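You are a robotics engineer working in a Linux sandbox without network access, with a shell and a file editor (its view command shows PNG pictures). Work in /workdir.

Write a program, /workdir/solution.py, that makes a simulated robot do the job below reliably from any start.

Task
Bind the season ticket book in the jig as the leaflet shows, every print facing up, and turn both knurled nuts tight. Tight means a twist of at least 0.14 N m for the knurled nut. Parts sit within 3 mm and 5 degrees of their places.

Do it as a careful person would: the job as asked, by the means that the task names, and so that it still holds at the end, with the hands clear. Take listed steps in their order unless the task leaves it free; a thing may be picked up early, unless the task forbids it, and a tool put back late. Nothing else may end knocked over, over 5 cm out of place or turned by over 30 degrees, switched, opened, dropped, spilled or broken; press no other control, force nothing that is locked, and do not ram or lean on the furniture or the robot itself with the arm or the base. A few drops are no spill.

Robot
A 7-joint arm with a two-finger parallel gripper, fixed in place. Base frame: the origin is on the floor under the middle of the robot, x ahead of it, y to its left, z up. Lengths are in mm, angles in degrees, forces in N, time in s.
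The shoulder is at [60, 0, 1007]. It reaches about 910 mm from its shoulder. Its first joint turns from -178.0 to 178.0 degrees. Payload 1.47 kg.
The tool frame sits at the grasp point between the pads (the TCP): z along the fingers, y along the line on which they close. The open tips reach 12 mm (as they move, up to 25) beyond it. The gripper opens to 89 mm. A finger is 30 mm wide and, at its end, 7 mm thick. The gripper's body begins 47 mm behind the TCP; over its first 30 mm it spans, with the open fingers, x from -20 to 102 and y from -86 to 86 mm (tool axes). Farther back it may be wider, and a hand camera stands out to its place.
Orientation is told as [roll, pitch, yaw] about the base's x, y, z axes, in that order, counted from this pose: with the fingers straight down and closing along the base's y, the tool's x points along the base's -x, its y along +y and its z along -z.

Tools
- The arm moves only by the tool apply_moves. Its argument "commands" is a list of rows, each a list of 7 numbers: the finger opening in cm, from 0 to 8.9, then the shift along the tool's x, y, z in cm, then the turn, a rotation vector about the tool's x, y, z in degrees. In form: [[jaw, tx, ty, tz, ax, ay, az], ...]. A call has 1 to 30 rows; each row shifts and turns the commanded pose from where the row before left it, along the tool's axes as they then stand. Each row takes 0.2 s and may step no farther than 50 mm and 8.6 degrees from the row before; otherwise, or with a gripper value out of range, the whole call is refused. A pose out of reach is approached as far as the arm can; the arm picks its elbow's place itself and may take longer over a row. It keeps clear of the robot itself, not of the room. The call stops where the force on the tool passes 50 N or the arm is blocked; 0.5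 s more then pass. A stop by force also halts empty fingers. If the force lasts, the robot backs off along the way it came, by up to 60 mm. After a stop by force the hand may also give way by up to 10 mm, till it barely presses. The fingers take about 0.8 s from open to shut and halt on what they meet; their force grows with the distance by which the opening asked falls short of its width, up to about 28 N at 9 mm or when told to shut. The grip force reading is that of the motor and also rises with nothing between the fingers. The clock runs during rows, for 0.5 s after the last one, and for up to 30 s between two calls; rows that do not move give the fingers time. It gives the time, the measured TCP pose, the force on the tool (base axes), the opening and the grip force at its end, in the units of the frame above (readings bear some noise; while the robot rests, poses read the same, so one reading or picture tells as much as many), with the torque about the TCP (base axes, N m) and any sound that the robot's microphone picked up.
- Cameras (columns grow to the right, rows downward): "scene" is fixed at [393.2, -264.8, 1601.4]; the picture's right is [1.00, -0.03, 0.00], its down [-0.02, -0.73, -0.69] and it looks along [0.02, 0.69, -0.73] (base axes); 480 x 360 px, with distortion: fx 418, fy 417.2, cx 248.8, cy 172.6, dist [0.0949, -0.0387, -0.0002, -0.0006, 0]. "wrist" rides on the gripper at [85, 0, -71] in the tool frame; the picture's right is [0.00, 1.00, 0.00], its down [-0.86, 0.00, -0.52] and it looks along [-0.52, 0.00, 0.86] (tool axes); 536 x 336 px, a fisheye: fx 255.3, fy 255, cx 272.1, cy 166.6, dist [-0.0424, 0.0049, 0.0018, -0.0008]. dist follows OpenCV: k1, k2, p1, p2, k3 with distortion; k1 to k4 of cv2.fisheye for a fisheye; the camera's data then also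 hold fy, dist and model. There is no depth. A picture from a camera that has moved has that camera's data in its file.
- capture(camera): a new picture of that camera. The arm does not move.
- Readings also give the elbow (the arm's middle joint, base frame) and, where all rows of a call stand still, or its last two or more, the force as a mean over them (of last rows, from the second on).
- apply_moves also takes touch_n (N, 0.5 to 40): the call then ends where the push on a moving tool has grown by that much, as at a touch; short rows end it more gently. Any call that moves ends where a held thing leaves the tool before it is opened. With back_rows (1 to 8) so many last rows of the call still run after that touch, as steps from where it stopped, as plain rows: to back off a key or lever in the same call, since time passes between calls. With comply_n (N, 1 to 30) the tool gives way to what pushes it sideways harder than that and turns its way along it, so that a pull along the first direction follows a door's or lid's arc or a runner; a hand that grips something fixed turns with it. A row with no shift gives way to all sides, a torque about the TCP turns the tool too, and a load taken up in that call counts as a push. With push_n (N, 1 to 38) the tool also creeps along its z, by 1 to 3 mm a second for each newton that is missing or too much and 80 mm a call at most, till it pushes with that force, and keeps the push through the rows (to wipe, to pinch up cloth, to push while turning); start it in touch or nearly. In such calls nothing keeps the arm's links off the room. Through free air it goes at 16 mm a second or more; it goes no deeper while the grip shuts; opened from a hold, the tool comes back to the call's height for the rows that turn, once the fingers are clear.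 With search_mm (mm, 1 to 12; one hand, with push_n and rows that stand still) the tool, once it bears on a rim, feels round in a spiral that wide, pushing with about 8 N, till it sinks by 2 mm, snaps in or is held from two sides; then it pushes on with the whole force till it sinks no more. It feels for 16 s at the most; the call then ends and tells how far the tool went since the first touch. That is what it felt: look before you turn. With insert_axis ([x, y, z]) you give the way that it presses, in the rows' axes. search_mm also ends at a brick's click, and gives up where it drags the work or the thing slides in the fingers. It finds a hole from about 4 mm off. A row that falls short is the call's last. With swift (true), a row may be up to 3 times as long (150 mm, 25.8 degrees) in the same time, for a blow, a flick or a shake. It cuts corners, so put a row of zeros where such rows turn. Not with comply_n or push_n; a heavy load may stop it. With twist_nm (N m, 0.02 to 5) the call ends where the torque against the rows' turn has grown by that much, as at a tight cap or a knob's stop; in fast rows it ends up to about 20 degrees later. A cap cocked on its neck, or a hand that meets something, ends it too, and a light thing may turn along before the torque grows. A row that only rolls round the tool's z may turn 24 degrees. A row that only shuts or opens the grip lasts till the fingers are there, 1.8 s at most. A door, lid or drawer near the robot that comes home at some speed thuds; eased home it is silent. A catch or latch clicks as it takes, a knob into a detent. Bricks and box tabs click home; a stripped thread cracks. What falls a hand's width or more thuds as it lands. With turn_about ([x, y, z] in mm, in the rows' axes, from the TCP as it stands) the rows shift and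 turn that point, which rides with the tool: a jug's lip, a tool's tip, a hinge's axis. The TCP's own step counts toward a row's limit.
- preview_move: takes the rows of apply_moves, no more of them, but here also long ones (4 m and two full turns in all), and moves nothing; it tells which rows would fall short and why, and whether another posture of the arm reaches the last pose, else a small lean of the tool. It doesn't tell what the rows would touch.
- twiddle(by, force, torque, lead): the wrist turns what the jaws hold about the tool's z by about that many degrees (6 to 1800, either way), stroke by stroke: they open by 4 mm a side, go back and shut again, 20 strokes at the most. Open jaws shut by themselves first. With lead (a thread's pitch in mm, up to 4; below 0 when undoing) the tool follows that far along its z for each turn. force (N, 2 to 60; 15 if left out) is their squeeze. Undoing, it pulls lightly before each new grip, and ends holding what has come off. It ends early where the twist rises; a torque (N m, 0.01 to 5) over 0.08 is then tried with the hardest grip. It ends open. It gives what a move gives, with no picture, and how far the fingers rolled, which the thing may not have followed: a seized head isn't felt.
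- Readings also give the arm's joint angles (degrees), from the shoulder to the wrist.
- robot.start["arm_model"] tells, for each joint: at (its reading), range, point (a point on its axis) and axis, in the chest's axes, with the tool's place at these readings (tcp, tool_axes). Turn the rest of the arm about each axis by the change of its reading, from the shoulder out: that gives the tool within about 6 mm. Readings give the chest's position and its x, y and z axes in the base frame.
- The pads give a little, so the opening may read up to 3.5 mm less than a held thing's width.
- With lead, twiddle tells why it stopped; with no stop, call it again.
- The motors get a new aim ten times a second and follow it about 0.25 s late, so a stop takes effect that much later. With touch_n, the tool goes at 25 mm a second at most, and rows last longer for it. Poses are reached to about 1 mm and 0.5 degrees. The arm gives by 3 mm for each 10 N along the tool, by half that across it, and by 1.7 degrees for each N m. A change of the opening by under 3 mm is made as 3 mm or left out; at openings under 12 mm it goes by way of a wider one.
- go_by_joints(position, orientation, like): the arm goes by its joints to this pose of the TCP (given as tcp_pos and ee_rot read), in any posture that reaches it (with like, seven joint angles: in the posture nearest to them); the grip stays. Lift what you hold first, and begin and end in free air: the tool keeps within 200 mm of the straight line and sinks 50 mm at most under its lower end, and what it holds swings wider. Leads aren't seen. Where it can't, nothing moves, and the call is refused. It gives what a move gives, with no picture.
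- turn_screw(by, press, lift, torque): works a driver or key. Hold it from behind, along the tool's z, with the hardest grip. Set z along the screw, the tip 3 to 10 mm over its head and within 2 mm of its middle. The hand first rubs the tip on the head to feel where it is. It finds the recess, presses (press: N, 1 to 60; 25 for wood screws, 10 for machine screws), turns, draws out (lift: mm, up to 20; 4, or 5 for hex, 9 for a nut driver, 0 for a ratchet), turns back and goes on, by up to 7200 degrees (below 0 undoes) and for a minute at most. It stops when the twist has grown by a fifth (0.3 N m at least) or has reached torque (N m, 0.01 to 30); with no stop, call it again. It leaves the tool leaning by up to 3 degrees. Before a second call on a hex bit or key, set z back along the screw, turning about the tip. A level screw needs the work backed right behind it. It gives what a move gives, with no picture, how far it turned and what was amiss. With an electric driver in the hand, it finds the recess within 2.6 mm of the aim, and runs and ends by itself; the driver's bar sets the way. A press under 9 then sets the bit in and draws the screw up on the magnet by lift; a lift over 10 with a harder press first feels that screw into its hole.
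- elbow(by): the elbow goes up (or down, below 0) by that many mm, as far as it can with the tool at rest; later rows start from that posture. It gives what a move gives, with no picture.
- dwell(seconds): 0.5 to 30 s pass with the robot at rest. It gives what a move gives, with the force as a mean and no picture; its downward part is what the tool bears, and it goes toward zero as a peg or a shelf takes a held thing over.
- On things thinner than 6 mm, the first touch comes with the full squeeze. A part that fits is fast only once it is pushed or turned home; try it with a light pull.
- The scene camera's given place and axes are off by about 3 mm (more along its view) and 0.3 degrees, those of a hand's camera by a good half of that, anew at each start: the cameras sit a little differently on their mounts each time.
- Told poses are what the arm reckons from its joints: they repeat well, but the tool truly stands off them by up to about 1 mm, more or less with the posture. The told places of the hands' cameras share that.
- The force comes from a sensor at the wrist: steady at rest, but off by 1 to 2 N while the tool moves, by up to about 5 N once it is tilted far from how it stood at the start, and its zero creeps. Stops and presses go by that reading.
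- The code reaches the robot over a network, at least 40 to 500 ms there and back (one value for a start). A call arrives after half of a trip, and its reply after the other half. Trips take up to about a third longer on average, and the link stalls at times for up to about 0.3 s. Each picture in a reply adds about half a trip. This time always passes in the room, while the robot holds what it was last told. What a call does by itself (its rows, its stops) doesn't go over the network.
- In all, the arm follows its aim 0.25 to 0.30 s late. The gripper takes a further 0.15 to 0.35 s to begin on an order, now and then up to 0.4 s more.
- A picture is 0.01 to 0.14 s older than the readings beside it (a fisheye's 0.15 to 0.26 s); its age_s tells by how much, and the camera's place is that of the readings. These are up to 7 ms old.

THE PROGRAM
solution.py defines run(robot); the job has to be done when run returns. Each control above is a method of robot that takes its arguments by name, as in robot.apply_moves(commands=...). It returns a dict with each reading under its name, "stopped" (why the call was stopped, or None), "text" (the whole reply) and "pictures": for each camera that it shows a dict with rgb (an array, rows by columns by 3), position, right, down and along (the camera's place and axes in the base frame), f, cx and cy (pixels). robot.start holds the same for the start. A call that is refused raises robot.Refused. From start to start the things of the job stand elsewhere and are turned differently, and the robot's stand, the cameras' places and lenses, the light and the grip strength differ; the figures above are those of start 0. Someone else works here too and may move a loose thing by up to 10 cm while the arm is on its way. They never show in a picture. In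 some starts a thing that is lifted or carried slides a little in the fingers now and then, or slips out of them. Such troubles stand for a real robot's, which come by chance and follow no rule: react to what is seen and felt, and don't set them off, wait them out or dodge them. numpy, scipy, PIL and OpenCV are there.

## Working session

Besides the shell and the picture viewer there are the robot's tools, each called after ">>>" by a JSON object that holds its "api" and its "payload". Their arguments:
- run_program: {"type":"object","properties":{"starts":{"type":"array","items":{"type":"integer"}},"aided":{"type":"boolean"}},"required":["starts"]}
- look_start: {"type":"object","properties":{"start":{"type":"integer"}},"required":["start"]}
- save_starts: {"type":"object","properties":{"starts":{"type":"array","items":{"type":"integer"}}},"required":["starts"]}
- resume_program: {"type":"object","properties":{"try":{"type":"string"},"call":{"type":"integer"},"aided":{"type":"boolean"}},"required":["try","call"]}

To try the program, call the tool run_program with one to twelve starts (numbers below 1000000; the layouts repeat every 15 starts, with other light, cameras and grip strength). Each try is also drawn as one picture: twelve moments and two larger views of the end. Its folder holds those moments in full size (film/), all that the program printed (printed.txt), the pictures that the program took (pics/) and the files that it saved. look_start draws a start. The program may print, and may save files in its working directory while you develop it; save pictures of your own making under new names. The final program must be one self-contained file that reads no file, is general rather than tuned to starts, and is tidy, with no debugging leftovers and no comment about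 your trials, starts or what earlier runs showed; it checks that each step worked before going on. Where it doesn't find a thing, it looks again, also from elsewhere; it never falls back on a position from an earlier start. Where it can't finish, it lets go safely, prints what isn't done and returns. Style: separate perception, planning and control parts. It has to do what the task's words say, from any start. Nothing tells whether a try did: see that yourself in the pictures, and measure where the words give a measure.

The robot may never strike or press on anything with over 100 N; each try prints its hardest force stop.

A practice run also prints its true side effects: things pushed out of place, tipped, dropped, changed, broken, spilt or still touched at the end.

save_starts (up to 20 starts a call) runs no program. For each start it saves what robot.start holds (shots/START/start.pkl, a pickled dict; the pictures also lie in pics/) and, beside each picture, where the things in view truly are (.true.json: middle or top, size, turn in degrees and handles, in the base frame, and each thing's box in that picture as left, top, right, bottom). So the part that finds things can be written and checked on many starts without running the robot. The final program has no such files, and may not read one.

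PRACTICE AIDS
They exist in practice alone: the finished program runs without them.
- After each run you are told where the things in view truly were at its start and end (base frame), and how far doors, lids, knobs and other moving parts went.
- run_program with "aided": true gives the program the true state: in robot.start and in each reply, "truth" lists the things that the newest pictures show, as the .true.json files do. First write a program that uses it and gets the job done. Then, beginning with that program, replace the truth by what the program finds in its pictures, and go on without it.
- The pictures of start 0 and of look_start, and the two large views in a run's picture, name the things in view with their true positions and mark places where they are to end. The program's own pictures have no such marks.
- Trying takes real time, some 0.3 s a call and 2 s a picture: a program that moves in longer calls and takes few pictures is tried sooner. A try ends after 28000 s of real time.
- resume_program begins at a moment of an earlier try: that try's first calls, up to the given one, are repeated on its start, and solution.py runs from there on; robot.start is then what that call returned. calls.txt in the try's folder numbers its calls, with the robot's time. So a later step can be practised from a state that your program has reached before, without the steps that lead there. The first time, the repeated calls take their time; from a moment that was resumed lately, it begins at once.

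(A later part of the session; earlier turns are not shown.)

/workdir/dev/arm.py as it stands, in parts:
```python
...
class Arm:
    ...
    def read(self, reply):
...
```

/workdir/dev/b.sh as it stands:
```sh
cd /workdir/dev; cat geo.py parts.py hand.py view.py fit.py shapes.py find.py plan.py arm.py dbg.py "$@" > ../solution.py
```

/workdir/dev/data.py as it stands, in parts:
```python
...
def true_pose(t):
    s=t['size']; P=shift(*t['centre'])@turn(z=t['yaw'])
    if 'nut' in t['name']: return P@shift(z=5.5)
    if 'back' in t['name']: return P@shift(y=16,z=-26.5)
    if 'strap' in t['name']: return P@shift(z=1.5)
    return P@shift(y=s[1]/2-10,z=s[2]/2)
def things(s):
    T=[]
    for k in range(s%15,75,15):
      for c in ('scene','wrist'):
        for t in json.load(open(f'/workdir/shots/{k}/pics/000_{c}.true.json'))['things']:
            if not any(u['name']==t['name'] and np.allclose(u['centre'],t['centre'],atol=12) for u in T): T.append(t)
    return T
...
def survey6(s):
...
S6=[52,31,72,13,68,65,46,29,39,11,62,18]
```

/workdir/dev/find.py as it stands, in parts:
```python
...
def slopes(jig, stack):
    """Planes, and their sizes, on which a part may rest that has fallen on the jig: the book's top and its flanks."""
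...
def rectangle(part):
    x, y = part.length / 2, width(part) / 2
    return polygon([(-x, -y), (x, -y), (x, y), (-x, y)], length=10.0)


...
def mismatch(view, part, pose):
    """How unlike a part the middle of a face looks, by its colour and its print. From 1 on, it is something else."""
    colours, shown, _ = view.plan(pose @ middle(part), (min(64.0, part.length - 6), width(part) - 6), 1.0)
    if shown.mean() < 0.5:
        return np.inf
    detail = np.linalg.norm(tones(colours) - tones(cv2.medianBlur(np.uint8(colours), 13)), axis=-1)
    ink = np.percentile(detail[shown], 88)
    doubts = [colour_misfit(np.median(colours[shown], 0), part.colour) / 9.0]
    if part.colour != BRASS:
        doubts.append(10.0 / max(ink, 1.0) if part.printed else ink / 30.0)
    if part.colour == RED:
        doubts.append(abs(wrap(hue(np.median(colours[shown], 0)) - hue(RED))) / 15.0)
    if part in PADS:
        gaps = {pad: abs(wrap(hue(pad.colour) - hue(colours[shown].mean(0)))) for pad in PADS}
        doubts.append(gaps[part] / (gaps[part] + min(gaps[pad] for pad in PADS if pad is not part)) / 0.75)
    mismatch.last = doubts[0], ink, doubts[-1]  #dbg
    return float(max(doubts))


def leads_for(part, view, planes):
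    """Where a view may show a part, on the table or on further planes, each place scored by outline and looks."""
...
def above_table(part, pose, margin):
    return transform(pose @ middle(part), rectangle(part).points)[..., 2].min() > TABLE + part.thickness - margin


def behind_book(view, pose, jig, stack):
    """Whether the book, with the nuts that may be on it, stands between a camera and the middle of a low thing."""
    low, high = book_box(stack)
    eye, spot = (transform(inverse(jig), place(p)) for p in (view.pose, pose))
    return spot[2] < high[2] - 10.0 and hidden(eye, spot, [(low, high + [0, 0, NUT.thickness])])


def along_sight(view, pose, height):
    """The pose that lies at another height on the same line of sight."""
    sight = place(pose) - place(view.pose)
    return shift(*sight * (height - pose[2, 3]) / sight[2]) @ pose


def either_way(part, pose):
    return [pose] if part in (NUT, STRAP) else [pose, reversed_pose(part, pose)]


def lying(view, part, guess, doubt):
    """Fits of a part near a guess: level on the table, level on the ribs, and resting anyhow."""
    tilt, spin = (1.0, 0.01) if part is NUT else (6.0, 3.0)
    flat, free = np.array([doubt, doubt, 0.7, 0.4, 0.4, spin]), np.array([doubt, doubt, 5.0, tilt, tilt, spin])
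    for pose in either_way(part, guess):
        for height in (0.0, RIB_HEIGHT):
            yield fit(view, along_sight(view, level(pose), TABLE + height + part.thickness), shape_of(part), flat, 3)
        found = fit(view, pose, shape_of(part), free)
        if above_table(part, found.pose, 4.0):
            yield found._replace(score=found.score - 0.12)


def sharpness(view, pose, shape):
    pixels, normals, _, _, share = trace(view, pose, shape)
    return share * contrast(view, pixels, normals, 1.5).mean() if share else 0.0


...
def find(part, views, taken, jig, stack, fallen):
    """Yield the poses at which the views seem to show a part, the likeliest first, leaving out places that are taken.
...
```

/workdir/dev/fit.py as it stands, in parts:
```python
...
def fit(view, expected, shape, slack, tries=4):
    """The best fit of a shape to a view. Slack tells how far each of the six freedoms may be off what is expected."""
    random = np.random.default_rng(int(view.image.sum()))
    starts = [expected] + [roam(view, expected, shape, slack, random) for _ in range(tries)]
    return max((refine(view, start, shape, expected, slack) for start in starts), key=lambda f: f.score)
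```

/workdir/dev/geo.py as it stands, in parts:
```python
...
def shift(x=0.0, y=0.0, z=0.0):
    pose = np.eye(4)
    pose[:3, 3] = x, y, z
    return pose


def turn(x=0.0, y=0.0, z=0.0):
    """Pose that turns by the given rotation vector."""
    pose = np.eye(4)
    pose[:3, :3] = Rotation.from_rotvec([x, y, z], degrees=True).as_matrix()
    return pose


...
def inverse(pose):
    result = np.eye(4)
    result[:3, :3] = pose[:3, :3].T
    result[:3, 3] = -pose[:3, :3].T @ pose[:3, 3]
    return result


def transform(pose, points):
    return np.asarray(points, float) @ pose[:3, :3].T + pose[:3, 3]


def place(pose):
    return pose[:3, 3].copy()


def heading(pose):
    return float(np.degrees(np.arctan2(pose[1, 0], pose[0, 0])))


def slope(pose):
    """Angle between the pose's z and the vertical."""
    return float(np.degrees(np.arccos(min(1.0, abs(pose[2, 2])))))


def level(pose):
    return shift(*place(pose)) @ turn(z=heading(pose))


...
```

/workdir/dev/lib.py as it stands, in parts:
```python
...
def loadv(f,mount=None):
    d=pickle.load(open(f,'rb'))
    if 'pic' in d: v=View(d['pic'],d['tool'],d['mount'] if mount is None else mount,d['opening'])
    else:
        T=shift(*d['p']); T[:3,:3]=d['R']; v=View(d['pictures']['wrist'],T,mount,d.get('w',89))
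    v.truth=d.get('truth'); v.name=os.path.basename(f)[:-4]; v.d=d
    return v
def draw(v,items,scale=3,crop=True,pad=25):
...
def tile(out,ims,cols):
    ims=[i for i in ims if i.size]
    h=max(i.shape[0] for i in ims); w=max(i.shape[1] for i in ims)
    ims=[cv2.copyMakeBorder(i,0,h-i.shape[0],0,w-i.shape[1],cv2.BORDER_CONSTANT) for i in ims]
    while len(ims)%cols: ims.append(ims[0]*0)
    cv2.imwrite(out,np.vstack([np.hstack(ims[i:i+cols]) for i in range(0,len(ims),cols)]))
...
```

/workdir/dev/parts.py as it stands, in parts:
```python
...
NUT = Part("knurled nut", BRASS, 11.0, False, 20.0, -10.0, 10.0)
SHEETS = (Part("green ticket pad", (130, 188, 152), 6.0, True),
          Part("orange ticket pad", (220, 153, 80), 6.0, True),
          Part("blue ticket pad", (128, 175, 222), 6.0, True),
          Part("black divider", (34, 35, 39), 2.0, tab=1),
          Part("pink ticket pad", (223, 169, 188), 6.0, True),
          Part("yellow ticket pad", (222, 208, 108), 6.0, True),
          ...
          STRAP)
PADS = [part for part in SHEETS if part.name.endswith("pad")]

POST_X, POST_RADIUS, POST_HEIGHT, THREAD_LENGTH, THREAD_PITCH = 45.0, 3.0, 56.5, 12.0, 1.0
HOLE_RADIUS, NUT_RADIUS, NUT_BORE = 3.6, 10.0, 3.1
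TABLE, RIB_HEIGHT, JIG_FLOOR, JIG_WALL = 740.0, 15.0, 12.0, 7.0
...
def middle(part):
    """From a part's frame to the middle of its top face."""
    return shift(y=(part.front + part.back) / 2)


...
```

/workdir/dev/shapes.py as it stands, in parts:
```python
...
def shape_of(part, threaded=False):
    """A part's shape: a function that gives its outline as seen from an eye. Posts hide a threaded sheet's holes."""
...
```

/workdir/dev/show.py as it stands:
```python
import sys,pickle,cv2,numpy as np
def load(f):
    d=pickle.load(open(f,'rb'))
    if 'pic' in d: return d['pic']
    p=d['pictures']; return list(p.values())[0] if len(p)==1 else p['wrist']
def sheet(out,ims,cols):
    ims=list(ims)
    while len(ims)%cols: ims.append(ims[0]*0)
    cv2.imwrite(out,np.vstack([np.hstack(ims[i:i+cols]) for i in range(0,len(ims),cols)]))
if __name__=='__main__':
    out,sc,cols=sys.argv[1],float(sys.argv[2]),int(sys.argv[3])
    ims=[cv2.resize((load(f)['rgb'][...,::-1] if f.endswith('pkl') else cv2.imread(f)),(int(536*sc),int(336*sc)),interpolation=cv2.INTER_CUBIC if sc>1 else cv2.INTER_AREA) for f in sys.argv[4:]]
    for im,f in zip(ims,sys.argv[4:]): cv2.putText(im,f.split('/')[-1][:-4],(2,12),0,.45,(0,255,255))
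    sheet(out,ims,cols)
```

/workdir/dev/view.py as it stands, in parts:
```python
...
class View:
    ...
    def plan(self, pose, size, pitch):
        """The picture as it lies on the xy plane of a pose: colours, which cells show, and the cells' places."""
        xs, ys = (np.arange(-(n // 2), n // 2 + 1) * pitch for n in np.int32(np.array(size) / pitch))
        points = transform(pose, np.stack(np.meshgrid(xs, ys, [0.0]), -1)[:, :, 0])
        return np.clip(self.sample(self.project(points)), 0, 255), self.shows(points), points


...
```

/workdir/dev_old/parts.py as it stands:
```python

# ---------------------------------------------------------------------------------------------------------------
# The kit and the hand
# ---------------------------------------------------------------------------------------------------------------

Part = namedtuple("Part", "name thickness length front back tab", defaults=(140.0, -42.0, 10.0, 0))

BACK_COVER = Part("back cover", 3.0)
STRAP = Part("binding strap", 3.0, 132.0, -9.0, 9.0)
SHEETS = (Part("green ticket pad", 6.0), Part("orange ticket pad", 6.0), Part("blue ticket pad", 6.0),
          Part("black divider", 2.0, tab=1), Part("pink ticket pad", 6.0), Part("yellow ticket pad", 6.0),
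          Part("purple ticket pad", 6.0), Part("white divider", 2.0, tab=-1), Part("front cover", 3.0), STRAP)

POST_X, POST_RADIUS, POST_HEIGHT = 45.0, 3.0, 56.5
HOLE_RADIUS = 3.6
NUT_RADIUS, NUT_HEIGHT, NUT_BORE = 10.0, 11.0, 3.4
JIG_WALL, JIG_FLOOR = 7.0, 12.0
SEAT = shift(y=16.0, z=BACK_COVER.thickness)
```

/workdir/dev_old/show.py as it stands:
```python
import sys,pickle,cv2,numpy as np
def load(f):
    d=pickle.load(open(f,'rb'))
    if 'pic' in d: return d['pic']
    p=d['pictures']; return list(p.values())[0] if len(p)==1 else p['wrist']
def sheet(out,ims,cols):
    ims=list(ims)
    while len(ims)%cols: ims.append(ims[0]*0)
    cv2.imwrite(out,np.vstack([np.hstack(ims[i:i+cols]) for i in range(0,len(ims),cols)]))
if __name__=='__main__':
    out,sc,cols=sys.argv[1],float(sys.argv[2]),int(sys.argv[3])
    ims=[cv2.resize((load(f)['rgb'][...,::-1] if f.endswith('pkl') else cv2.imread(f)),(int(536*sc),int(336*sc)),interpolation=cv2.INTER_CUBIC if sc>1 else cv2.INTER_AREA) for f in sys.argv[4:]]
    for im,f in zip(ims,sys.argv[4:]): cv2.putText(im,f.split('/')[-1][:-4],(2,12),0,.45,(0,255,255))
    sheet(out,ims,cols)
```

View /workdir/runs/032_start20/film.png

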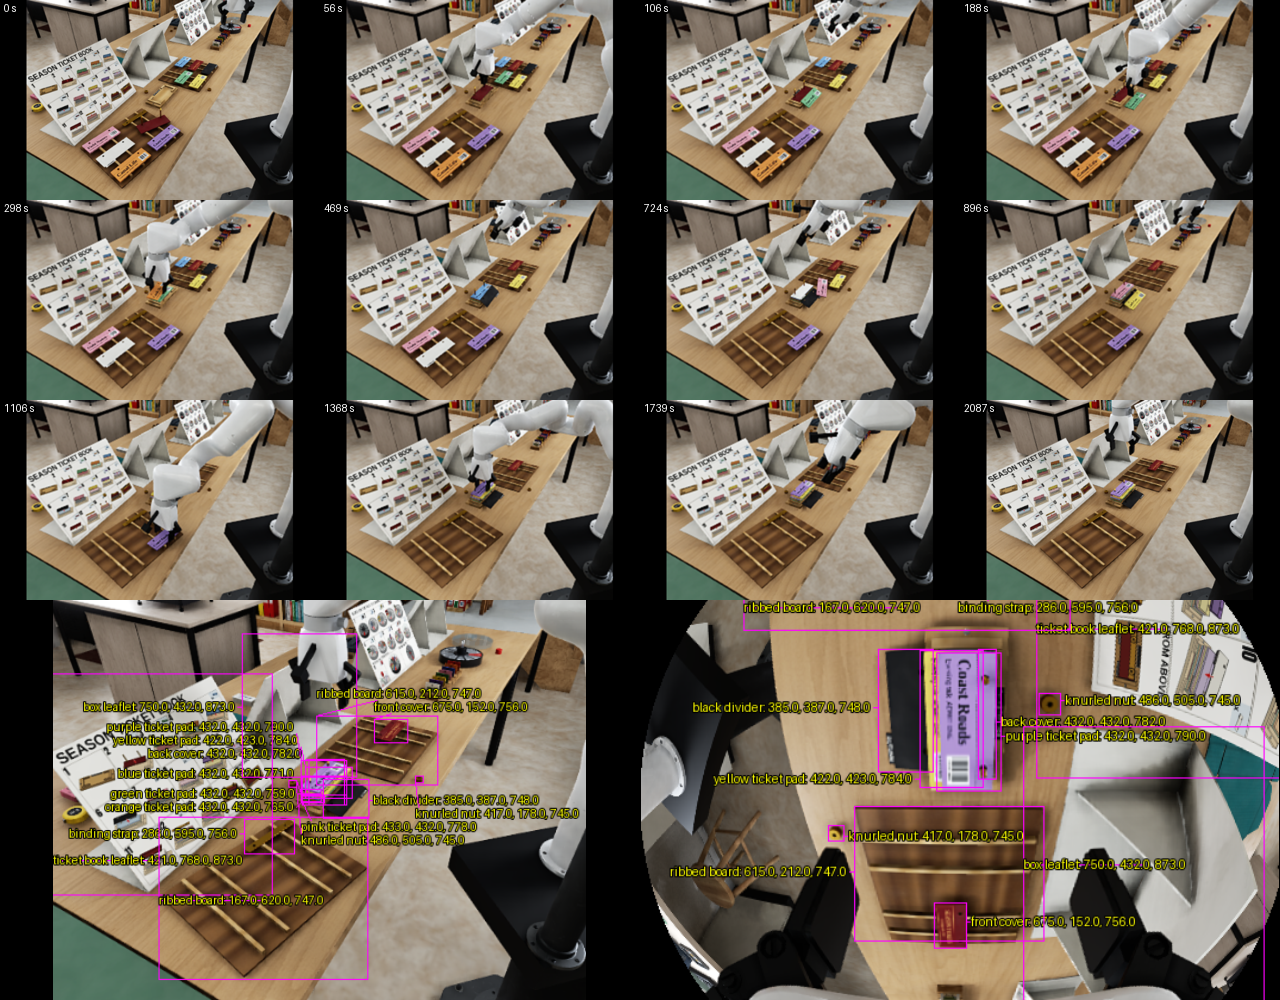

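```bash
cd /workdir; awk '/\[208 /{f=1} /\[287 /{f=0} f' runs/032_start20/log.txt | sed -e 's/ J \[[^]]*\]//' | cut -c1-150; ls runs/032_start20/ | sed -n '47,73p' | tr '\n' ' '; python3 dev/show.py v/a.png 1 3 runs/032_start20/04[789]_* runs/032_start20/05[012]_* runs/032_start20/05[345]_* runs/032_start20/06[234]_* runs/032_start20/07[012]_*
```

```text
[208 p46 458s] DROP ('black', 0, -35, 0, 4)
[208 p46 458s] TROUBLE dropped z 830.8 F [0.3, 0.0, 0.3] w 61.9 
[222 p52 481s]    TRUTH black divider [ -0.31 -44.28   7.  ] yaw 3.37 tilt 40
[222 p52 481s] black divider lead [407.62 402.31 741.73] -41.43 0.08 [0.89 0.58 1.12]
[224 p53 492s]   measure [-9.94  2.38 14.29  0.33  0.11  0.21] 0.41 0.8 mis 0.3
[224 p53 492s] black divider lead [407.63 402.23 741.72] -41.45 0.09 [0.65 0.57 1.1 ]
[226 p54 496s]   measure [ -6.15 -31.9   -0.45  -1.44   0.2  178.76] 0.41 0.79 mis 0.2
[226 p54 496s] black divider lead [394.91 415.04 757.52] -40.93 0.29 [0.53 0.63 1.13]
[228 p55 504s]   measure [ 8.77 -5.53  8.22 29.76 -3.73  0.49] 0.58 0.93 mis 0.78
[240 p61 524s]    TRUTH black divider [ -0.31 -44.28   7.  ] yaw 3.37 tilt 40
[240 p61 524s] black divider lead [412.91 397.84 742.12] -41.57 0.49 [0.89 0.72 1.26]
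[242 p62 535s]   measure [-7.72  0.54 -1.08  0.34 -0.16 -0.08] 0.43 0.83 mis 0.2
[242 p62 535s] black divider lead [412.72 397.89 742.36] -41.57 0.5 [0.65 0.72 1.25]
[244 p63 540s]   measure [ 0.8   0.78 -1.17  0.14 -0.15 -0.06] 0.44 0.81 mis 0.2
[244 p63 540s] black divider lead [390.26 424.78 742.16] -41.43 0.28 [0.63 0.6  1.1 ]
[246 p64 547s]   measure [ 8.39 -7.57 -2.08 -0.17  0.32 -2.85] 0.6 1.01 mis 2.84
[258 p70 566s]    TRUTH black divider [ -0.31 -44.28   7.  ] yaw 3.37 tilt 40
[258 p70 566s] black divider lead [120.25 694.12 757.76] -57.65 0.07 [0.28 0.91 1.65]
[260 p71 584s]   measure [ 2.54 -1.68 -1.68 -0.24 -0.33 -0.2 ] 0.81 1.56 mis 0.76
[266 p71 595s]   grip z 771.1 F [-0.2, -0.2, 0.1] w 52.1 
[269 p72 600s]   held [-0.62  0.17  0.71 -0.46  0.58  0.11] 0.7 moved 0.03
[269 p72 600s]   posts [-0.86 -0.55 -0.09 -0.   -0.    0.27] 0.7
[274 p72 609s]   lower: room -0.08 below tips 32.09 z 795.5 F [0.2, -0.1, 0.7] w 52.1 row 11: touch
[279 p72 620s]   bed 0.4 z 799.6 F [-1.9, -2.1, 5.7] w 0.0 
[279 p72 620s] STEP put on the black divider None
[279 p72 620s] pink ticket pad lead [192.99 739.22 758.75] -57.38 2.11 [1.11 0.94 1.58]
[281 p73 627s]   measure [ 1.1   0.17  2.55  1.96 -0.21 -0.41] 0.91 1.74 mis 0.17
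047_survey.pkl 048_survey.pkl 049_survey.pkl 050_survey.pkl 051_survey.pkl 052_survey.pkl 053_black.pkl 054_black.pkl 055_black.pkl 056_survey.pkl 057_survey.pkl 058_survey.pkl 059_survey.pkl 060_survey.pkl 061_survey.pkl 062_black.pkl 063_black.pkl 064_black.pkl 065_survey.pkl 066_survey.pkl 067_survey.pkl 068_survey.pkl 069_survey.pkl 070_survey.pkl 071_black.pkl 072_black.pkl 073_pink.pkl 
```

View /workdir/v/a.png

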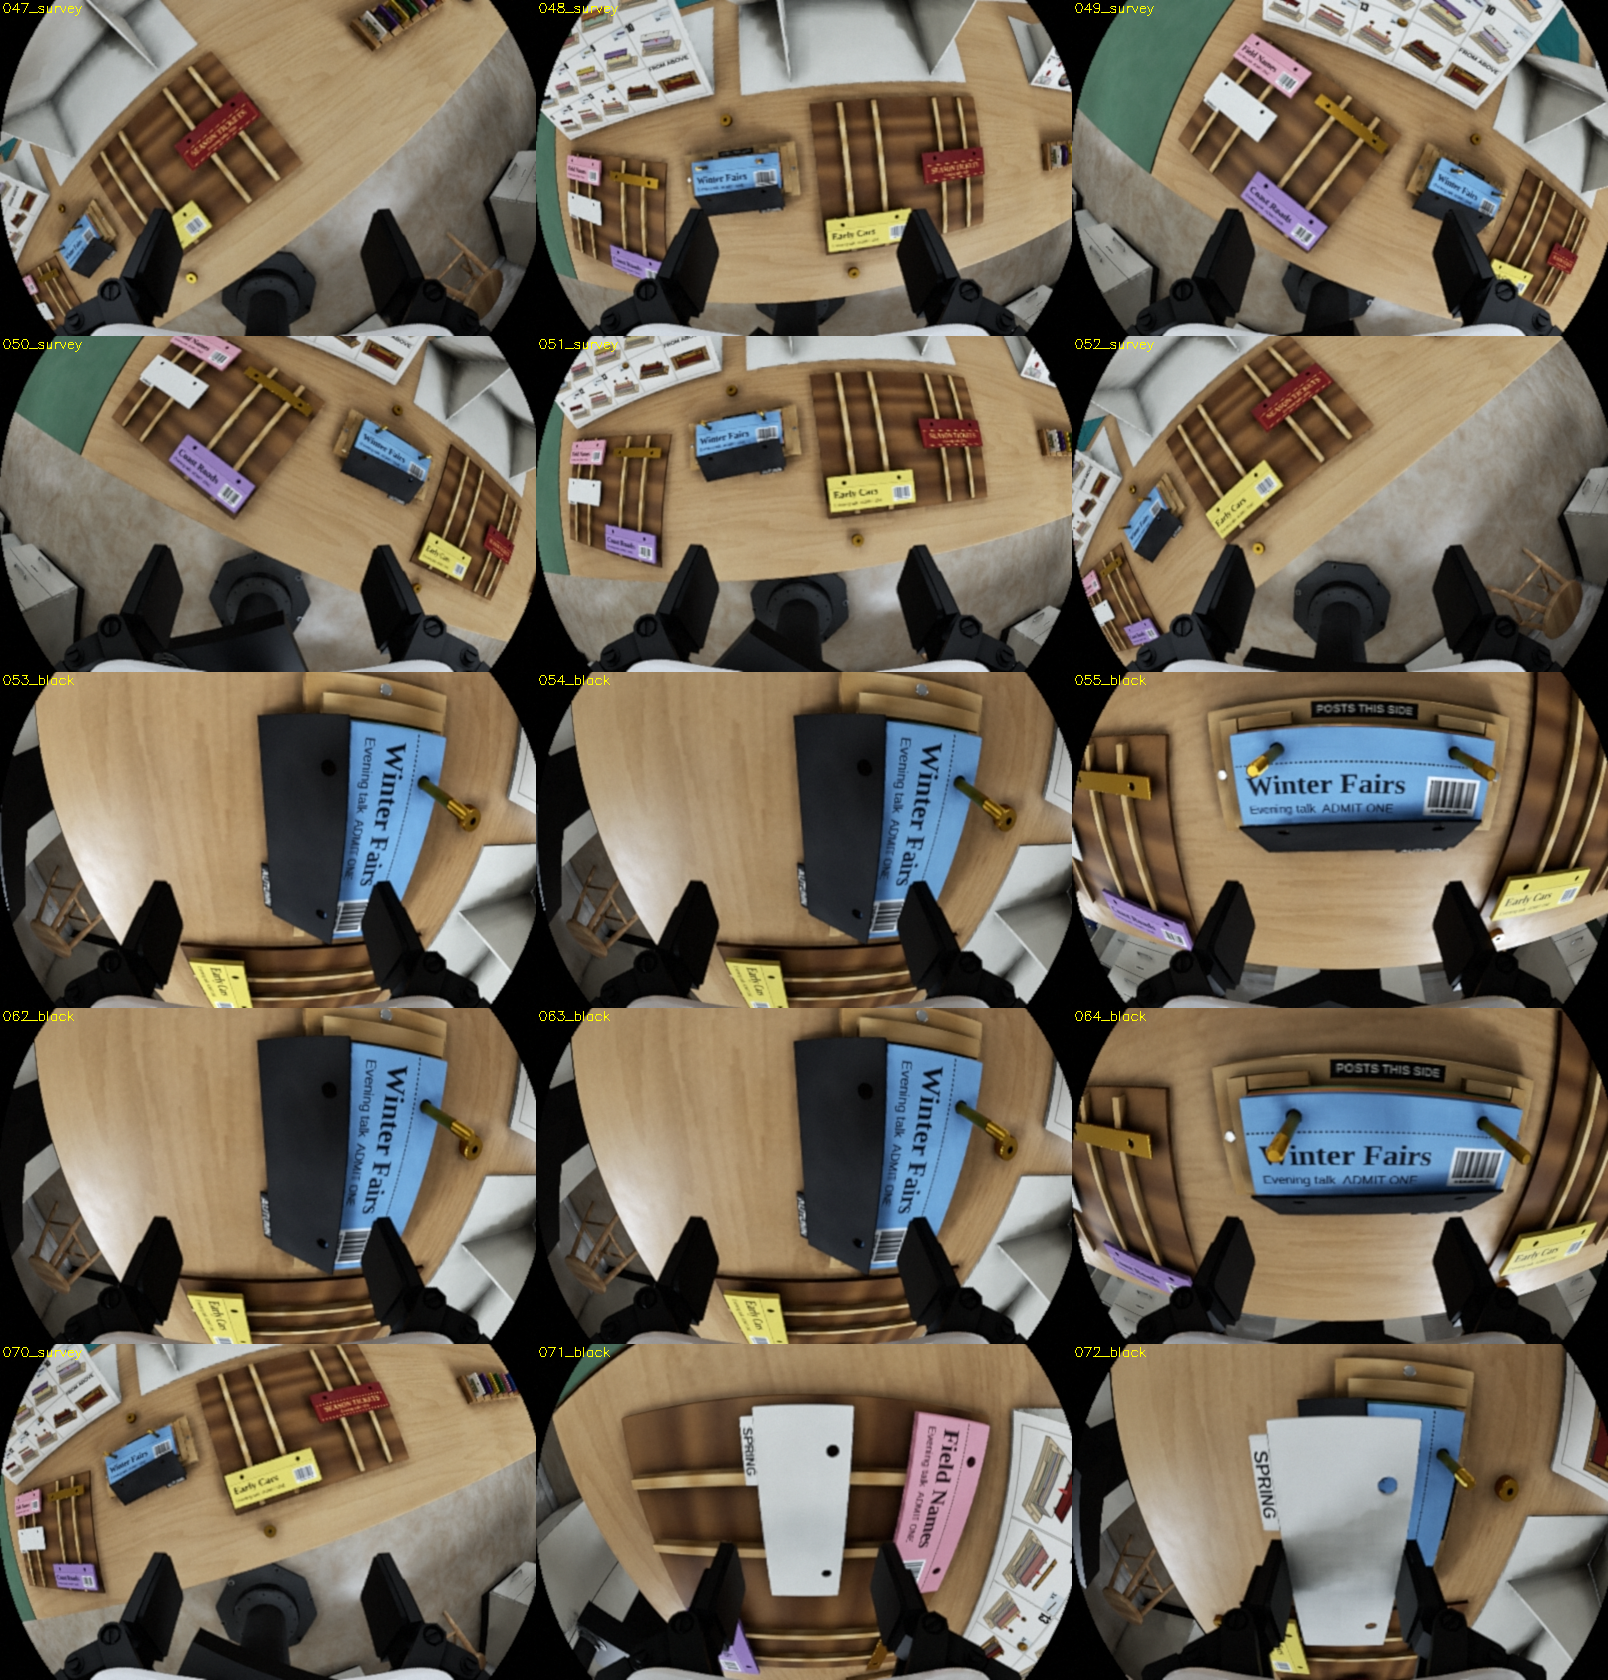

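```bash
cd /workdir; cat dev/fit.py | sed -n 55,139p; cat dev/view.py; cat dev/t18.py dev/data.py
```

```text
def trace(view, pose, shape):
    """The pieces of a shape's outline that a view shows: their pixels, normals and vagueness, how the pixels move
    with each freedom of the pose, and the share of the outline that they are. A wide wall shows its foot as well."""
    outline = shape(transform(inverse(pose), place(view.pose)))
    wall = in_picture(view, pose, outline)[2]
    wide, drop = wall > 3, outline.depth[:, None, None] * [0, 0, 1]
    tops = outline._replace(points=outline.points - 0.5 * drop * ((wall > 0) & ~wide)[:, None, None])
    feet = outline._replace(points=outline.points - drop)
    outline = joined([tops, chosen(feet, wide)])
    vague = np.r_[np.where(wide, 1.0, wall), np.ones(wide.sum())]
    pixels, normals, _ = in_picture(view, pose, outline)
    rates = np.stack([view.project(transform(pose @ nudge(step), outline.points)) - pixels
                      for step in 0.01 * np.eye(6)], -1) / 0.01
    shown = view.shows(transform(pose, outline.points)).all(1)
    return pixels[shown], normals[shown], vague[shown], rates[shown], shown.mean()


def contrast(view, pixels, normals, span):
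    """How well the colours on the two sides of outline points differ, from 0 to 1."""
    rise = np.linalg.norm(view.tones(pixels + span * normals) - view.tones(pixels - span * normals), axis=-1)
    return (rise / (rise + 30.0)).mean(-1)


def roam(view, pose, shape, slack, random):
    """Draw ever closer clouds of poses, and give the one whose outline lies best on edges."""
    spread = np.diag(np.square(slack))
    for _ in range(8):
        pixels, normals, _, rates, share = trace(view, pose, shape)
        if share < 0.2:
            break
        pixels, normals, rates = (a[:, 1::2].reshape(-1, *a.shape[2:]) for a in (pixels, normals, rates))
        steps = random.multivariate_normal(np.zeros(6), spread, 400)
        moves = np.einsum("pij,sj->spi", rates, steps)
        span = np.clip(0.5 * (moves * normals).sum(-1).std(), 1.0, 6.0)
        best = steps[np.argsort(-contrast(view, pixels + moves, normals, span))[:25]]
        pose, spread = pose @ nudge(best.mean(0)), 0.8 * np.cov(best.T) + 0.2 * spread
    return pose


def find_edges(view, pixels, normals, reach):
    """For each piece of an outline: how far outward (in pixels) an edge lies, and how strong it is."""
    offsets = np.arange(-reach - 1.0, reach + 1.01, 0.25)
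    profile = view.sample(pixels[:, :, None] + offsets[:, None] * normals[:, :, None]).mean(1)
    rise = np.linalg.norm(profile[:, 6:] - profile[:, :-6], axis=-1)
    offsets = offsets[3:-3]
    peaks = (rise[:, 1:-1] >= rise[:, 2:]) & (rise[:, 1:-1] > rise[:, :-2])
    best = (peaks * rise[:, 1:-1] / (1 + (offsets[1:-1] / reach) ** 2)).argmax(1) + 1
    before, height, after = (rise[np.arange(len(rise)), best + i] for i in (-1, 0, 1))
    fine = np.clip(0.125 * (after - before) / np.maximum(2 * height - before - after, 1e-6), -0.25, 0.25)
    return offsets[best] + fine, height * peaks.any(1)


def refine(view, pose, shape, expected, slack):
    """Pull a shape onto the nearest edges. A seventh unknown takes up the spread of bright areas into dark ones."""
    slack, bias = np.r_[slack, 0.25], 0.0
    for reach in (3.0, 2.0, 1.5):
        pixels, normals, vague, rates, share = trace(view, pose, shape)
        if share < 0.2:
            return Fit(pose, 0.0, 0.0)
        offsets, strength = find_edges(view, pixels, normals, reach)
        weights = (strength > 6) / (0.12 + 4.0 / np.maximum(strength, 1.0) + 0.3 * vague)
        across = np.c_[np.einsum("spij,spi->sj", rates, normals) / SAMPLES, np.ones(len(offsets))]
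        step = robust_step(across, offsets - bias, weights, np.r_[difference(expected, pose), bias], slack, reach)
        misses = offsets - bias - across @ step
        pose, bias = pose @ nudge(step), bias + step[6]
    support = np.mean((weights > 0) & (np.abs(misses) < 0.6 + 0.3 * vague)) * min(1.0, 2 * share)
    sharpness = contrast(view, pixels + rates @ step[:6], normals, 1.0).mean()
    return Fit(pose, support, support + sharpness - 0.002 * np.sum((difference(expected, pose) / slack[:6]) ** 2))


def robust_step(rates, gaps, weights, drift, slack, reach):
    """Least squares step that closes the gaps and gives little weight to those which disagree with the rest."""
    step = np.zeros(rates.shape[1])
    for tolerance in np.geomspace(reach, max(0.4, reach / 5), 6):
        share = weights ** 2 / (1 + ((gaps - rates @ step) / tolerance) ** 2) ** 2
        step = np.linalg.solve(rates.T * share @ rates + np.diag(slack ** -2.0),
                               rates.T * share @ gaps - drift / slack ** 2)
    return step


def fit(view, expected, shape, slack, tries=4):
    """The best fit of a shape to a view. Slack tells how far each of the six freedoms may be off what is expected."""
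    random = np.random.default_rng(int(view.image.sum()))
    starts = [expected] + [roam(view, expected, shape, slack, random) for _ in range(tries)]
    return max((refine(view, start, shape, expected, slack) for start in starts), key=lambda f: f.score)

# ---------------------------------------------------------------------------------------------------------------
# Perception
# ---------------------------------------------------------------------------------------------------------------


class View:
    """A picture together with the camera that took it."""

    def __init__(self, picture, tool=None, mount=None, opening=None):
        self.image = np.asarray(picture["rgb"], np.float32)
        self.toned = tones(cv2.GaussianBlur(self.image, (0, 0), 0.6))
        self.pose = camera_pose(picture) if tool is None else tool @ mount
        self.focal = np.array([picture["f"], picture.get("fy", picture["f"])], float)
        self.centre = np.array([picture["cx"], picture["cy"]], float)
        self.dist = np.r_[np.asarray(picture.get("dist", []), float), np.zeros(5)][:5]
        self.fisheye = picture.get("model") == "fisheye"
        self.tool = tool
        self.opening = opening

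    def project(self, points):
        q = transform(inverse(self.pose), points)
        k = self.dist
        if self.fisheye:
            radius = np.hypot(q[..., 0], q[..., 1]) + 1e-9
            t = np.arctan2(radius, q[..., 2])
            t2 = t * t
            flat = q[..., :2] * (t * (1 + t2 * (k[0] + t2 * (k[1] + t2 * (k[2] + t2 * k[3])))) / radius)[..., None]
        else:
            a, b = np.moveaxis(np.clip(q[..., :2] / np.maximum(q[..., 2:], 1.0), -1.2, 1.2), -1, 0)
            r2 = a * a + b * b
            gain = 1 + r2 * (k[0] + r2 * (k[1] + r2 * k[4]))
            flat = np.stack([a * gain + 2 * k[2] * a * b + k[3] * (r2 + 2 * a * a),
                             b * gain + 2 * k[3] * a * b + k[2] * (r2 + 2 * b * b)], -1)
        return flat * self.focal + self.centre

    def sample(self, pixels):
        return look_up(self.image, pixels, cv2.INTER_CUBIC)

    def tones(self, pixels):
        return look_up(self.toned, pixels, cv2.INTER_LINEAR)

    def shows(self, points, margin=3):
        """Which points lie in the picture and are not hidden by the hand."""
        pixels = self.project(points)
        rows, columns = self.image.shape[:2]
        inside = ((pixels >= margin) & (pixels <= [columns - 1 - margin, rows - 1 - margin])).all(-1)
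        if self.fisheye:
            inside &= np.linalg.norm(pixels - self.centre, axis=-1) < LENS_CIRCLE - margin
        if self.opening is not None:
            to_tool = inverse(self.tool)
            inside &= ~hidden(transform(to_tool, place(self.pose)), transform(to_tool, points), hand_boxes(self.opening))
        return inside

    def plan(self, pose, size, pitch):
        """The picture as it lies on the xy plane of a pose: colours, which cells show, and the cells' places."""
        xs, ys = (np.arange(-(n // 2), n // 2 + 1) * pitch for n in np.int32(np.array(size) / pitch))
        points = transform(pose, np.stack(np.meshgrid(xs, ys, [0.0]), -1)[:, :, 0])
        return np.clip(self.sample(self.project(points)), 0, 255), self.shows(points), points


def look_up(image, pixels, interpolation):
    flat = np.asarray(pixels, np.float32).reshape(-1, pixels.shape[-2], 2)
    values = cv2.remap(image, flat, None, interpolation, borderMode=cv2.BORDER_REPLICATE)
    return values.reshape(pixels.shape[:-1] + (3,))


def tones(colours):
    """Colours on a scale on which steps between dark ones count for more."""
    return np.float32(np.sqrt(np.maximum(colours, 0) + 4.0) * 22.0)


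def camera_pose(picture):
    left, _, right = np.linalg.svd(np.array([picture["right"], picture["down"], picture["along"]], float).T)
    pose = shift(*picture["position"])
    pose[:3, :3] = left @ right
    return pose


def hidden(eye, points, boxes):
    """Which points a set of axis-aligned boxes, each (low corner, high corner), hides from the eye."""
    ray = points - eye
    ray = np.where(np.abs(ray) < 1e-6, 1e-6, ray)
    result = np.zeros(points.shape[:-1], bool)
    for low, high in boxes:
        a, b = (np.array(low) - eye) / ray, (np.array(high) - eye) / ray
        enter, leave = np.minimum(a, b).max(-1), np.maximum(a, b).min(-1)
        result |= (enter < leave) & (leave > 0) & (enter < 1)
    return result
exec(open('/workdir/dev/data.py').read())
import time,sys,itertools
rows={}
for s in S6[int(sys.argv[1])::2]:
    W,S=survey6(s); T=things(s); t0=time.time(); J=find_jig(W)
    for part in (BACK_COVER,*SHEETS,NUT):
        tt=[true_pose(t) for t in T if t['name']==part.name]; o=''
        for P in itertools.islice(find(part,W,[],J,0.0,s%2),3 if part is NUT else 1):
            Q=min(tt,key=lambda q:np.linalg.norm(place(q)-place(P))); d=difference(Q,P)
            if part is NUT: d[3:]=0
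            if part is STRAP: d[5]=wrap(2*d[5])/2
            e=np.linalg.norm(d[:3]); 
            o+=('%.0f,%.0f'%(e,np.linalg.norm(d[3:])) if e<12 else 'REV' if abs(d[5])>170 and e<45 else 'BAD')+'(%.0f %.0f)'%(find.last[0]*10,find.last[1]*10)
        rows.setdefault(part.name[:5],[]).append(o or 'NONE')
    print(s,round(time.time()-t0),end='; ')
print()
for k,v in rows.items(): print(k,*v,sep='  ')
exec(open('/workdir/dev/lib.py').read())
import glob
def true_pose(t):
    s=t['size']; P=shift(*t['centre'])@turn(z=t['yaw'])
    if 'nut' in t['name']: return P@shift(z=5.5)
    if 'back' in t['name']: return P@shift(y=16,z=-26.5)
    if 'strap' in t['name']: return P@shift(z=1.5)
    return P@shift(y=s[1]/2-10,z=s[2]/2)
def things(s):
    T=[]
    for k in range(s%15,75,15):
      for c in ('scene','wrist'):
        for t in json.load(open(f'/workdir/shots/{k}/pics/000_{c}.true.json'))['things']:
            if not any(u['name']==t['name'] and np.allclose(u['centre'],t['centre'],atol=12) for u in T): T.append(t)
    return T
def start_views(s):
    d=pickle.load(open(f'/workdir/shots/{s}/start.pkl','rb'))
    T=shift(*d['tcp_pos']); T[:3,:3]=Rotation.from_euler('xyz',d['ee_rot'],degrees=True).as_matrix(); T=T@FINGERS_DOWN
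    w=d['pictures']['wrist']
    return View(d['pictures']['scene']),View(w,T,inverse(T)@camera_pose(w),89)
def survey_views(s):
    R=glob.glob(f'/workdir/runs/021_start{s}')[0]
    return [loadv(f'{R}/s{i}.pkl') for i in range(3)],View(pickle.load(open(f'{R}/scene.pkl','rb'))['pic'])
def survey6(s):
    R=glob.glob(f'/workdir/runs/025_start{s}')[0]
    W=[loadv(f) for f in sorted(glob.glob(R+'/00?_survey.pkl'))]
    c=f'/workdir/v/mount{s}.npy'
    if not os.path.exists(c):
        M=[]
        for v in W:
            op=v.opening; v.opening=None; f=fit(v,v.tool,finger_shape(op),np.array([2.5,2.5,2.5,.01,.01,.01])); v.opening=op; M.append(difference(v.tool,f.pose)[:3])
        np.save(c,shift(*-np.median(M,0))@W[0].d['mount'])
    for v in W: v.pose=v.tool@np.load(c)
    return W,[View(pickle.load(open(f'{R}/scene{k}.pkl','rb'))['pic']) for k in (3,5)]
S6=[52,31,72,13,68,65,46,29,39,11,62,18]
```

```bash
cd /workdir/dev; cp find.py find_old.txt; python3 - <<'E'
s=open('find.py').read()
a=s.index('def lying('); b=s.index('def sharpness(')
s=s[:a]+'''def propped(view, part, pose):
    """Poses in which a part covers about the same piece of a view as at a pose, but leans with an edge on the table."""
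    for lean in ((-40, 0), (-20, 0), (20, 0), (40, 0), (0, -15), (0, 15)):
        face = level(pose @ middle(part)) @ turn(*lean)
        rise = face[2, 3] - transform(face, rectangle(part).points)[..., 2].min()
        yield along_sight(view, face, TABLE + part.thickness + rise) @ inverse(middle(part))


def lying(view, part, guess, doubt):
    """Fits of a part near a guess: level on the table, level on the ribs, and resting anyhow."""
    tilt, spin = (1.0, 0.01) if part is NUT else (6.0, 3.0)
    flat, free = np.array([doubt, doubt, 0.7, 0.4, 0.4, spin]), np.array([doubt, doubt, 5.0, tilt, tilt, spin])
    shape, ways = shape_of(part), either_way(part, guess)

    def resting(poses):
        fits = [fit(view, pose, shape, free) for pose in poses]
        return [found._replace(score=found.score - 0.12) for found in fits if above_table(part, found.pose, 4.0)]

    fits = resting(ways) + [fit(view, along_sight(view, level(pose), TABLE + height + part.thickness), shape, flat, 3)
                            for pose in ways for height in (0.0, RIB_HEIGHT)]
    if part is not NUT and max(found.score for found in fits) < 1.35:
        fits += resting(start for pose in ways for start in propped(view, part, pose))
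    return fits


'''+s[b:]
s=s.replace('''    if part in PADS:
        gaps''','''    if part in DIVIDERS:
        gaps = {other: abs(np.log((colours[shown].mean() + 15.0) / (np.mean(other.colour) + 15.0))) for other in DIVIDERS}
        doubts.append(gaps[part] / sum(gaps.values()) / 0.5)
    if part in PADS:
        gaps''')
open('find.py','w').write(s)
s=open('parts.py').read()
s=s.replace('''PADS = [part for part in SHEETS if part.name.endswith("pad")]
''','''PADS = [part for part in SHEETS if part.name.endswith("pad")]
DIVIDERS = [part for part in SHEETS if part.tab]
''')
open('parts.py','w').write(s)
E
cat > t29.py <<'E'
exec(open('/workdir/dev/data.py').read())
import time
def say(*a): pass
B,Wh=SHEETS[3],SHEETS[7]
# brightness of dividers in surveys
out={B:[],Wh:[]}
for s in S6:
    W,S=survey6(s); T=things(s)
    for part in (B,Wh):
        P=[true_pose(t) for t in T if t['name']==part.name][0]
        for v in W:
            c,sh,_=v.plan(P@middle(part),(64,46),1.0)
            if sh.mean()>.5: out[part].append(c[sh].mean())
for p in out: print(p.name,np.percentile(out[p],[0,5,50,95,100]))
for part,tag in((B,'black'),(Wh,'white')):
    r=[]
    for f in sorted(glob.glob(f'/workdir/runs/03[0]*/*_{tag}.pkl')+glob.glob(f'/workdir/runs/02[6-9]*/*_{tag}.pkl')):
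        v=loadv(f); P=v.tool@shift(z=60); c,sh,_=v.plan(P@shift(x=30),(20,20),1.0); r.append(int(c.mean()))
    print(tag,r)
R='/workdir/runs/032_start20/'; jig=shift(429.73,431.89,752)@turn(z=-45.37)
for first in (47,56,65):
    V=[loadv(f'{R}{i:03d}_survey.pkl') for i in range(first,first+6)]
    t=time.time()
    for P in islice(find(B,V,[],jig,18.0,True),3):
        print(first,transform(inverse(jig),place(P@middle(B))),round(heading(P)),round(slope(P)),np.array(find.last),round(time.time()-t,1))
for f,g in(('053',(407.62,402.31,741.73)),('062',(412.91,397.84,742.12))):
    v=loadv(f'{R}{f}_black.pkl'); G=shift(*g)@turn(z=-41.5)@inverse(middle(B)); t=time.time()
    F=max(lying(v,B,G,4.0),key=lambda f:f.score); print(f,transform(inverse(jig),place(F.pose@middle(B))),heading(F.pose),slope(F.pose),F.support,F.score,mismatch(v,B,F.pose),time.time()-t)
E
python3 t29.py
```

```text
black divider [  7.28   8.62  21.62  82.92 104.27]
white divider [106.99 134.59 234.8  254.71 254.75]
black [34, 31, 28, 40, 31, 34, 41, 38, 44, 63, 48, 52, 36, 32, 32]
white [199, 198, 211, 201, 200, 229, 235, 197, 206, 207, 234, 241, 247, 254, 197, 216, 204]
47 [ -0.35 -23.01  25.23] -42 73 [0.89 0.94 1.47] 8.2
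47 [  6.1  -36.63 -10.24] -41 0 [0.65 0.57 1.1 ] 11.2
47 [-10.13 -20.87  26.63] -40 60 [0.53 0.9  1.49] 14.3
56 [ -0.52 -23.86  25.18] -42 70 [0.89 0.98 1.55] 7.9
56 [ -2.99 -24.12  25.35] -41 70 [0.65 0.92 1.48] 10.9
56 [ -9.5  -20.06  25.7 ] -41 69 [0.63 0.94 1.5 ] 14.0
65 [ -1.2  -25.51  25.21] -41 60 [0.97 0.92 1.51] 9.1
65 [-16.51 -25.51  24.54] -45 61 [0.64 0.86 1.34] 12.7
65 [ 14.86 -24.58  26.2 ] -44 60 [0.6  0.9  1.43] 16.4
053 [ -0.95 -42.71   9.59] -42.38712638997566 40.19781358334169 0.8181818181818182 1.3591613315476239 0.1842665821313858 3.775883436203003
062 [ -0.96 -42.5   10.41] -42.299896082955165 40.36216948798248 0.8363636363636363 1.378604676584359 0.19269327819347382 3.6718833446502686
```

```bash
cd /workdir/dev; sed -i 's|gaps\[part\] / sum(gaps.values()) / 0.5|gaps[part] / sum(gaps.values()) / 0.6|' find.py; cat > t30.py <<'E'
exec(open('/workdir/dev/data.py').read())
def say(*a): pass
B=SHEETS[3]
R='/workdir/runs/032_start20/'; jig=shift(429.73,431.89,752)@turn(z=-45.37)
V=[loadv(f'{R}{i:03d}_survey.pkl') for i in range(47,53)]
planes=list(slopes(jig,18.0))
L=sorted([l for v in V for l in leads_for(B,v,planes) if not behind_book(v,l.pose@middle(B),jig,18.0)],key=lambda l:-l.score)
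for l in L[:8]: print(l.view.name,round(l.score,2),transform(inverse(jig),place(l.pose@middle(B))),round(slope(l.pose)),transform(inverse(jig),place(l.view.pose)))
l=L[0]
F=lying(l.view,B,l.pose,3.0)
for f in F: print(transform(inverse(jig),place(f.pose@middle(B))),round(heading(f.pose)),round(slope(f.pose)),round(f.support,2),round(f.score,2),np.array([sharpness(o,f.pose,shape_of(B)) for o in V]))
P=next(find(B,V,[],jig,18.0,True))
tile('/workdir/v/a.png',[draw(v,[(P,shape_of(B)(transform(inverse(P),place(v.pose))))],4) for v in V],3)
E
python3 t30.py
```

```text
050_survey 0.89 [  1.4  -41.02   3.  ] 0 [-149.51 -152.28  393.71]
052_survey 0.87 [ -9.12 -35.44   3.  ] 0 [ 332.99 -208.95  394.48]
051_survey 0.87 [ -0.   -40.76   7.82] 54 [ 100.44 -111.86  394.38]
052_survey 0.82 [ -0.   -40.76   7.82] 54 [ 332.99 -208.95  394.48]
050_survey 0.82 [ -4.   -45.18  12.24] 36 [-149.51 -152.28  393.71]
051_survey 0.77 [ -0.11 -40.08   3.  ] 0 [ 100.44 -111.86  394.38]
052_survey 0.75 [  4.   -41.94  14.6 ] 36 [ 332.99 -208.95  394.48]
051_survey 0.75 [ -0.   -41.94  14.6 ] 36 [ 100.44 -111.86  394.38]
[  8.8  -36.51 -10.02] 138 0 0.5 0.9 [0.26 0.39 0.27 0.45 0.46 0.46]
[ -1.69 -40.85   4.64] 138 0 0.48 0.89 [0.25 0.41 0.26 0.46 0.5  0.48]
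[  5.52 -36.51 -10.27] -41 0 0.58 1.12 [0.34 0.5  0.43 0.61 0.45 0.4 ]
[  0.89 -40.94   4.88] -41 0 0.57 1.09 [0.23 0.38 0.31 0.61 0.47 0.38]
[  1.04 -40.18   3.73] 136 14 0.47 0.8 [0.28 0.4  0.26 0.5  0.49 0.41]
[ -3.89 -44.32  11.95] 137 38 0.58 0.81 [0.23 0.55 0.33 0.51 0.56 0.54]
[ -2.26 -42.24  10.16] 134 17 0.51 0.84 [0.3  0.39 0.28 0.51 0.5  0.4 ]
[ -0.35 -23.01  25.23] -42 73 0.94 1.47 [0.5  0.41 0.39 0.77 0.72 0.42]
[ -0.15 -41.38   7.09] -46 18 0.74 1.22 [0.24 0.39 0.32 0.67 0.49 0.38]
[  2.97 -41.08   7.4 ] -43 14 0.74 1.19 [0.24 0.38 0.3  0.67 0.46 0.37]
```

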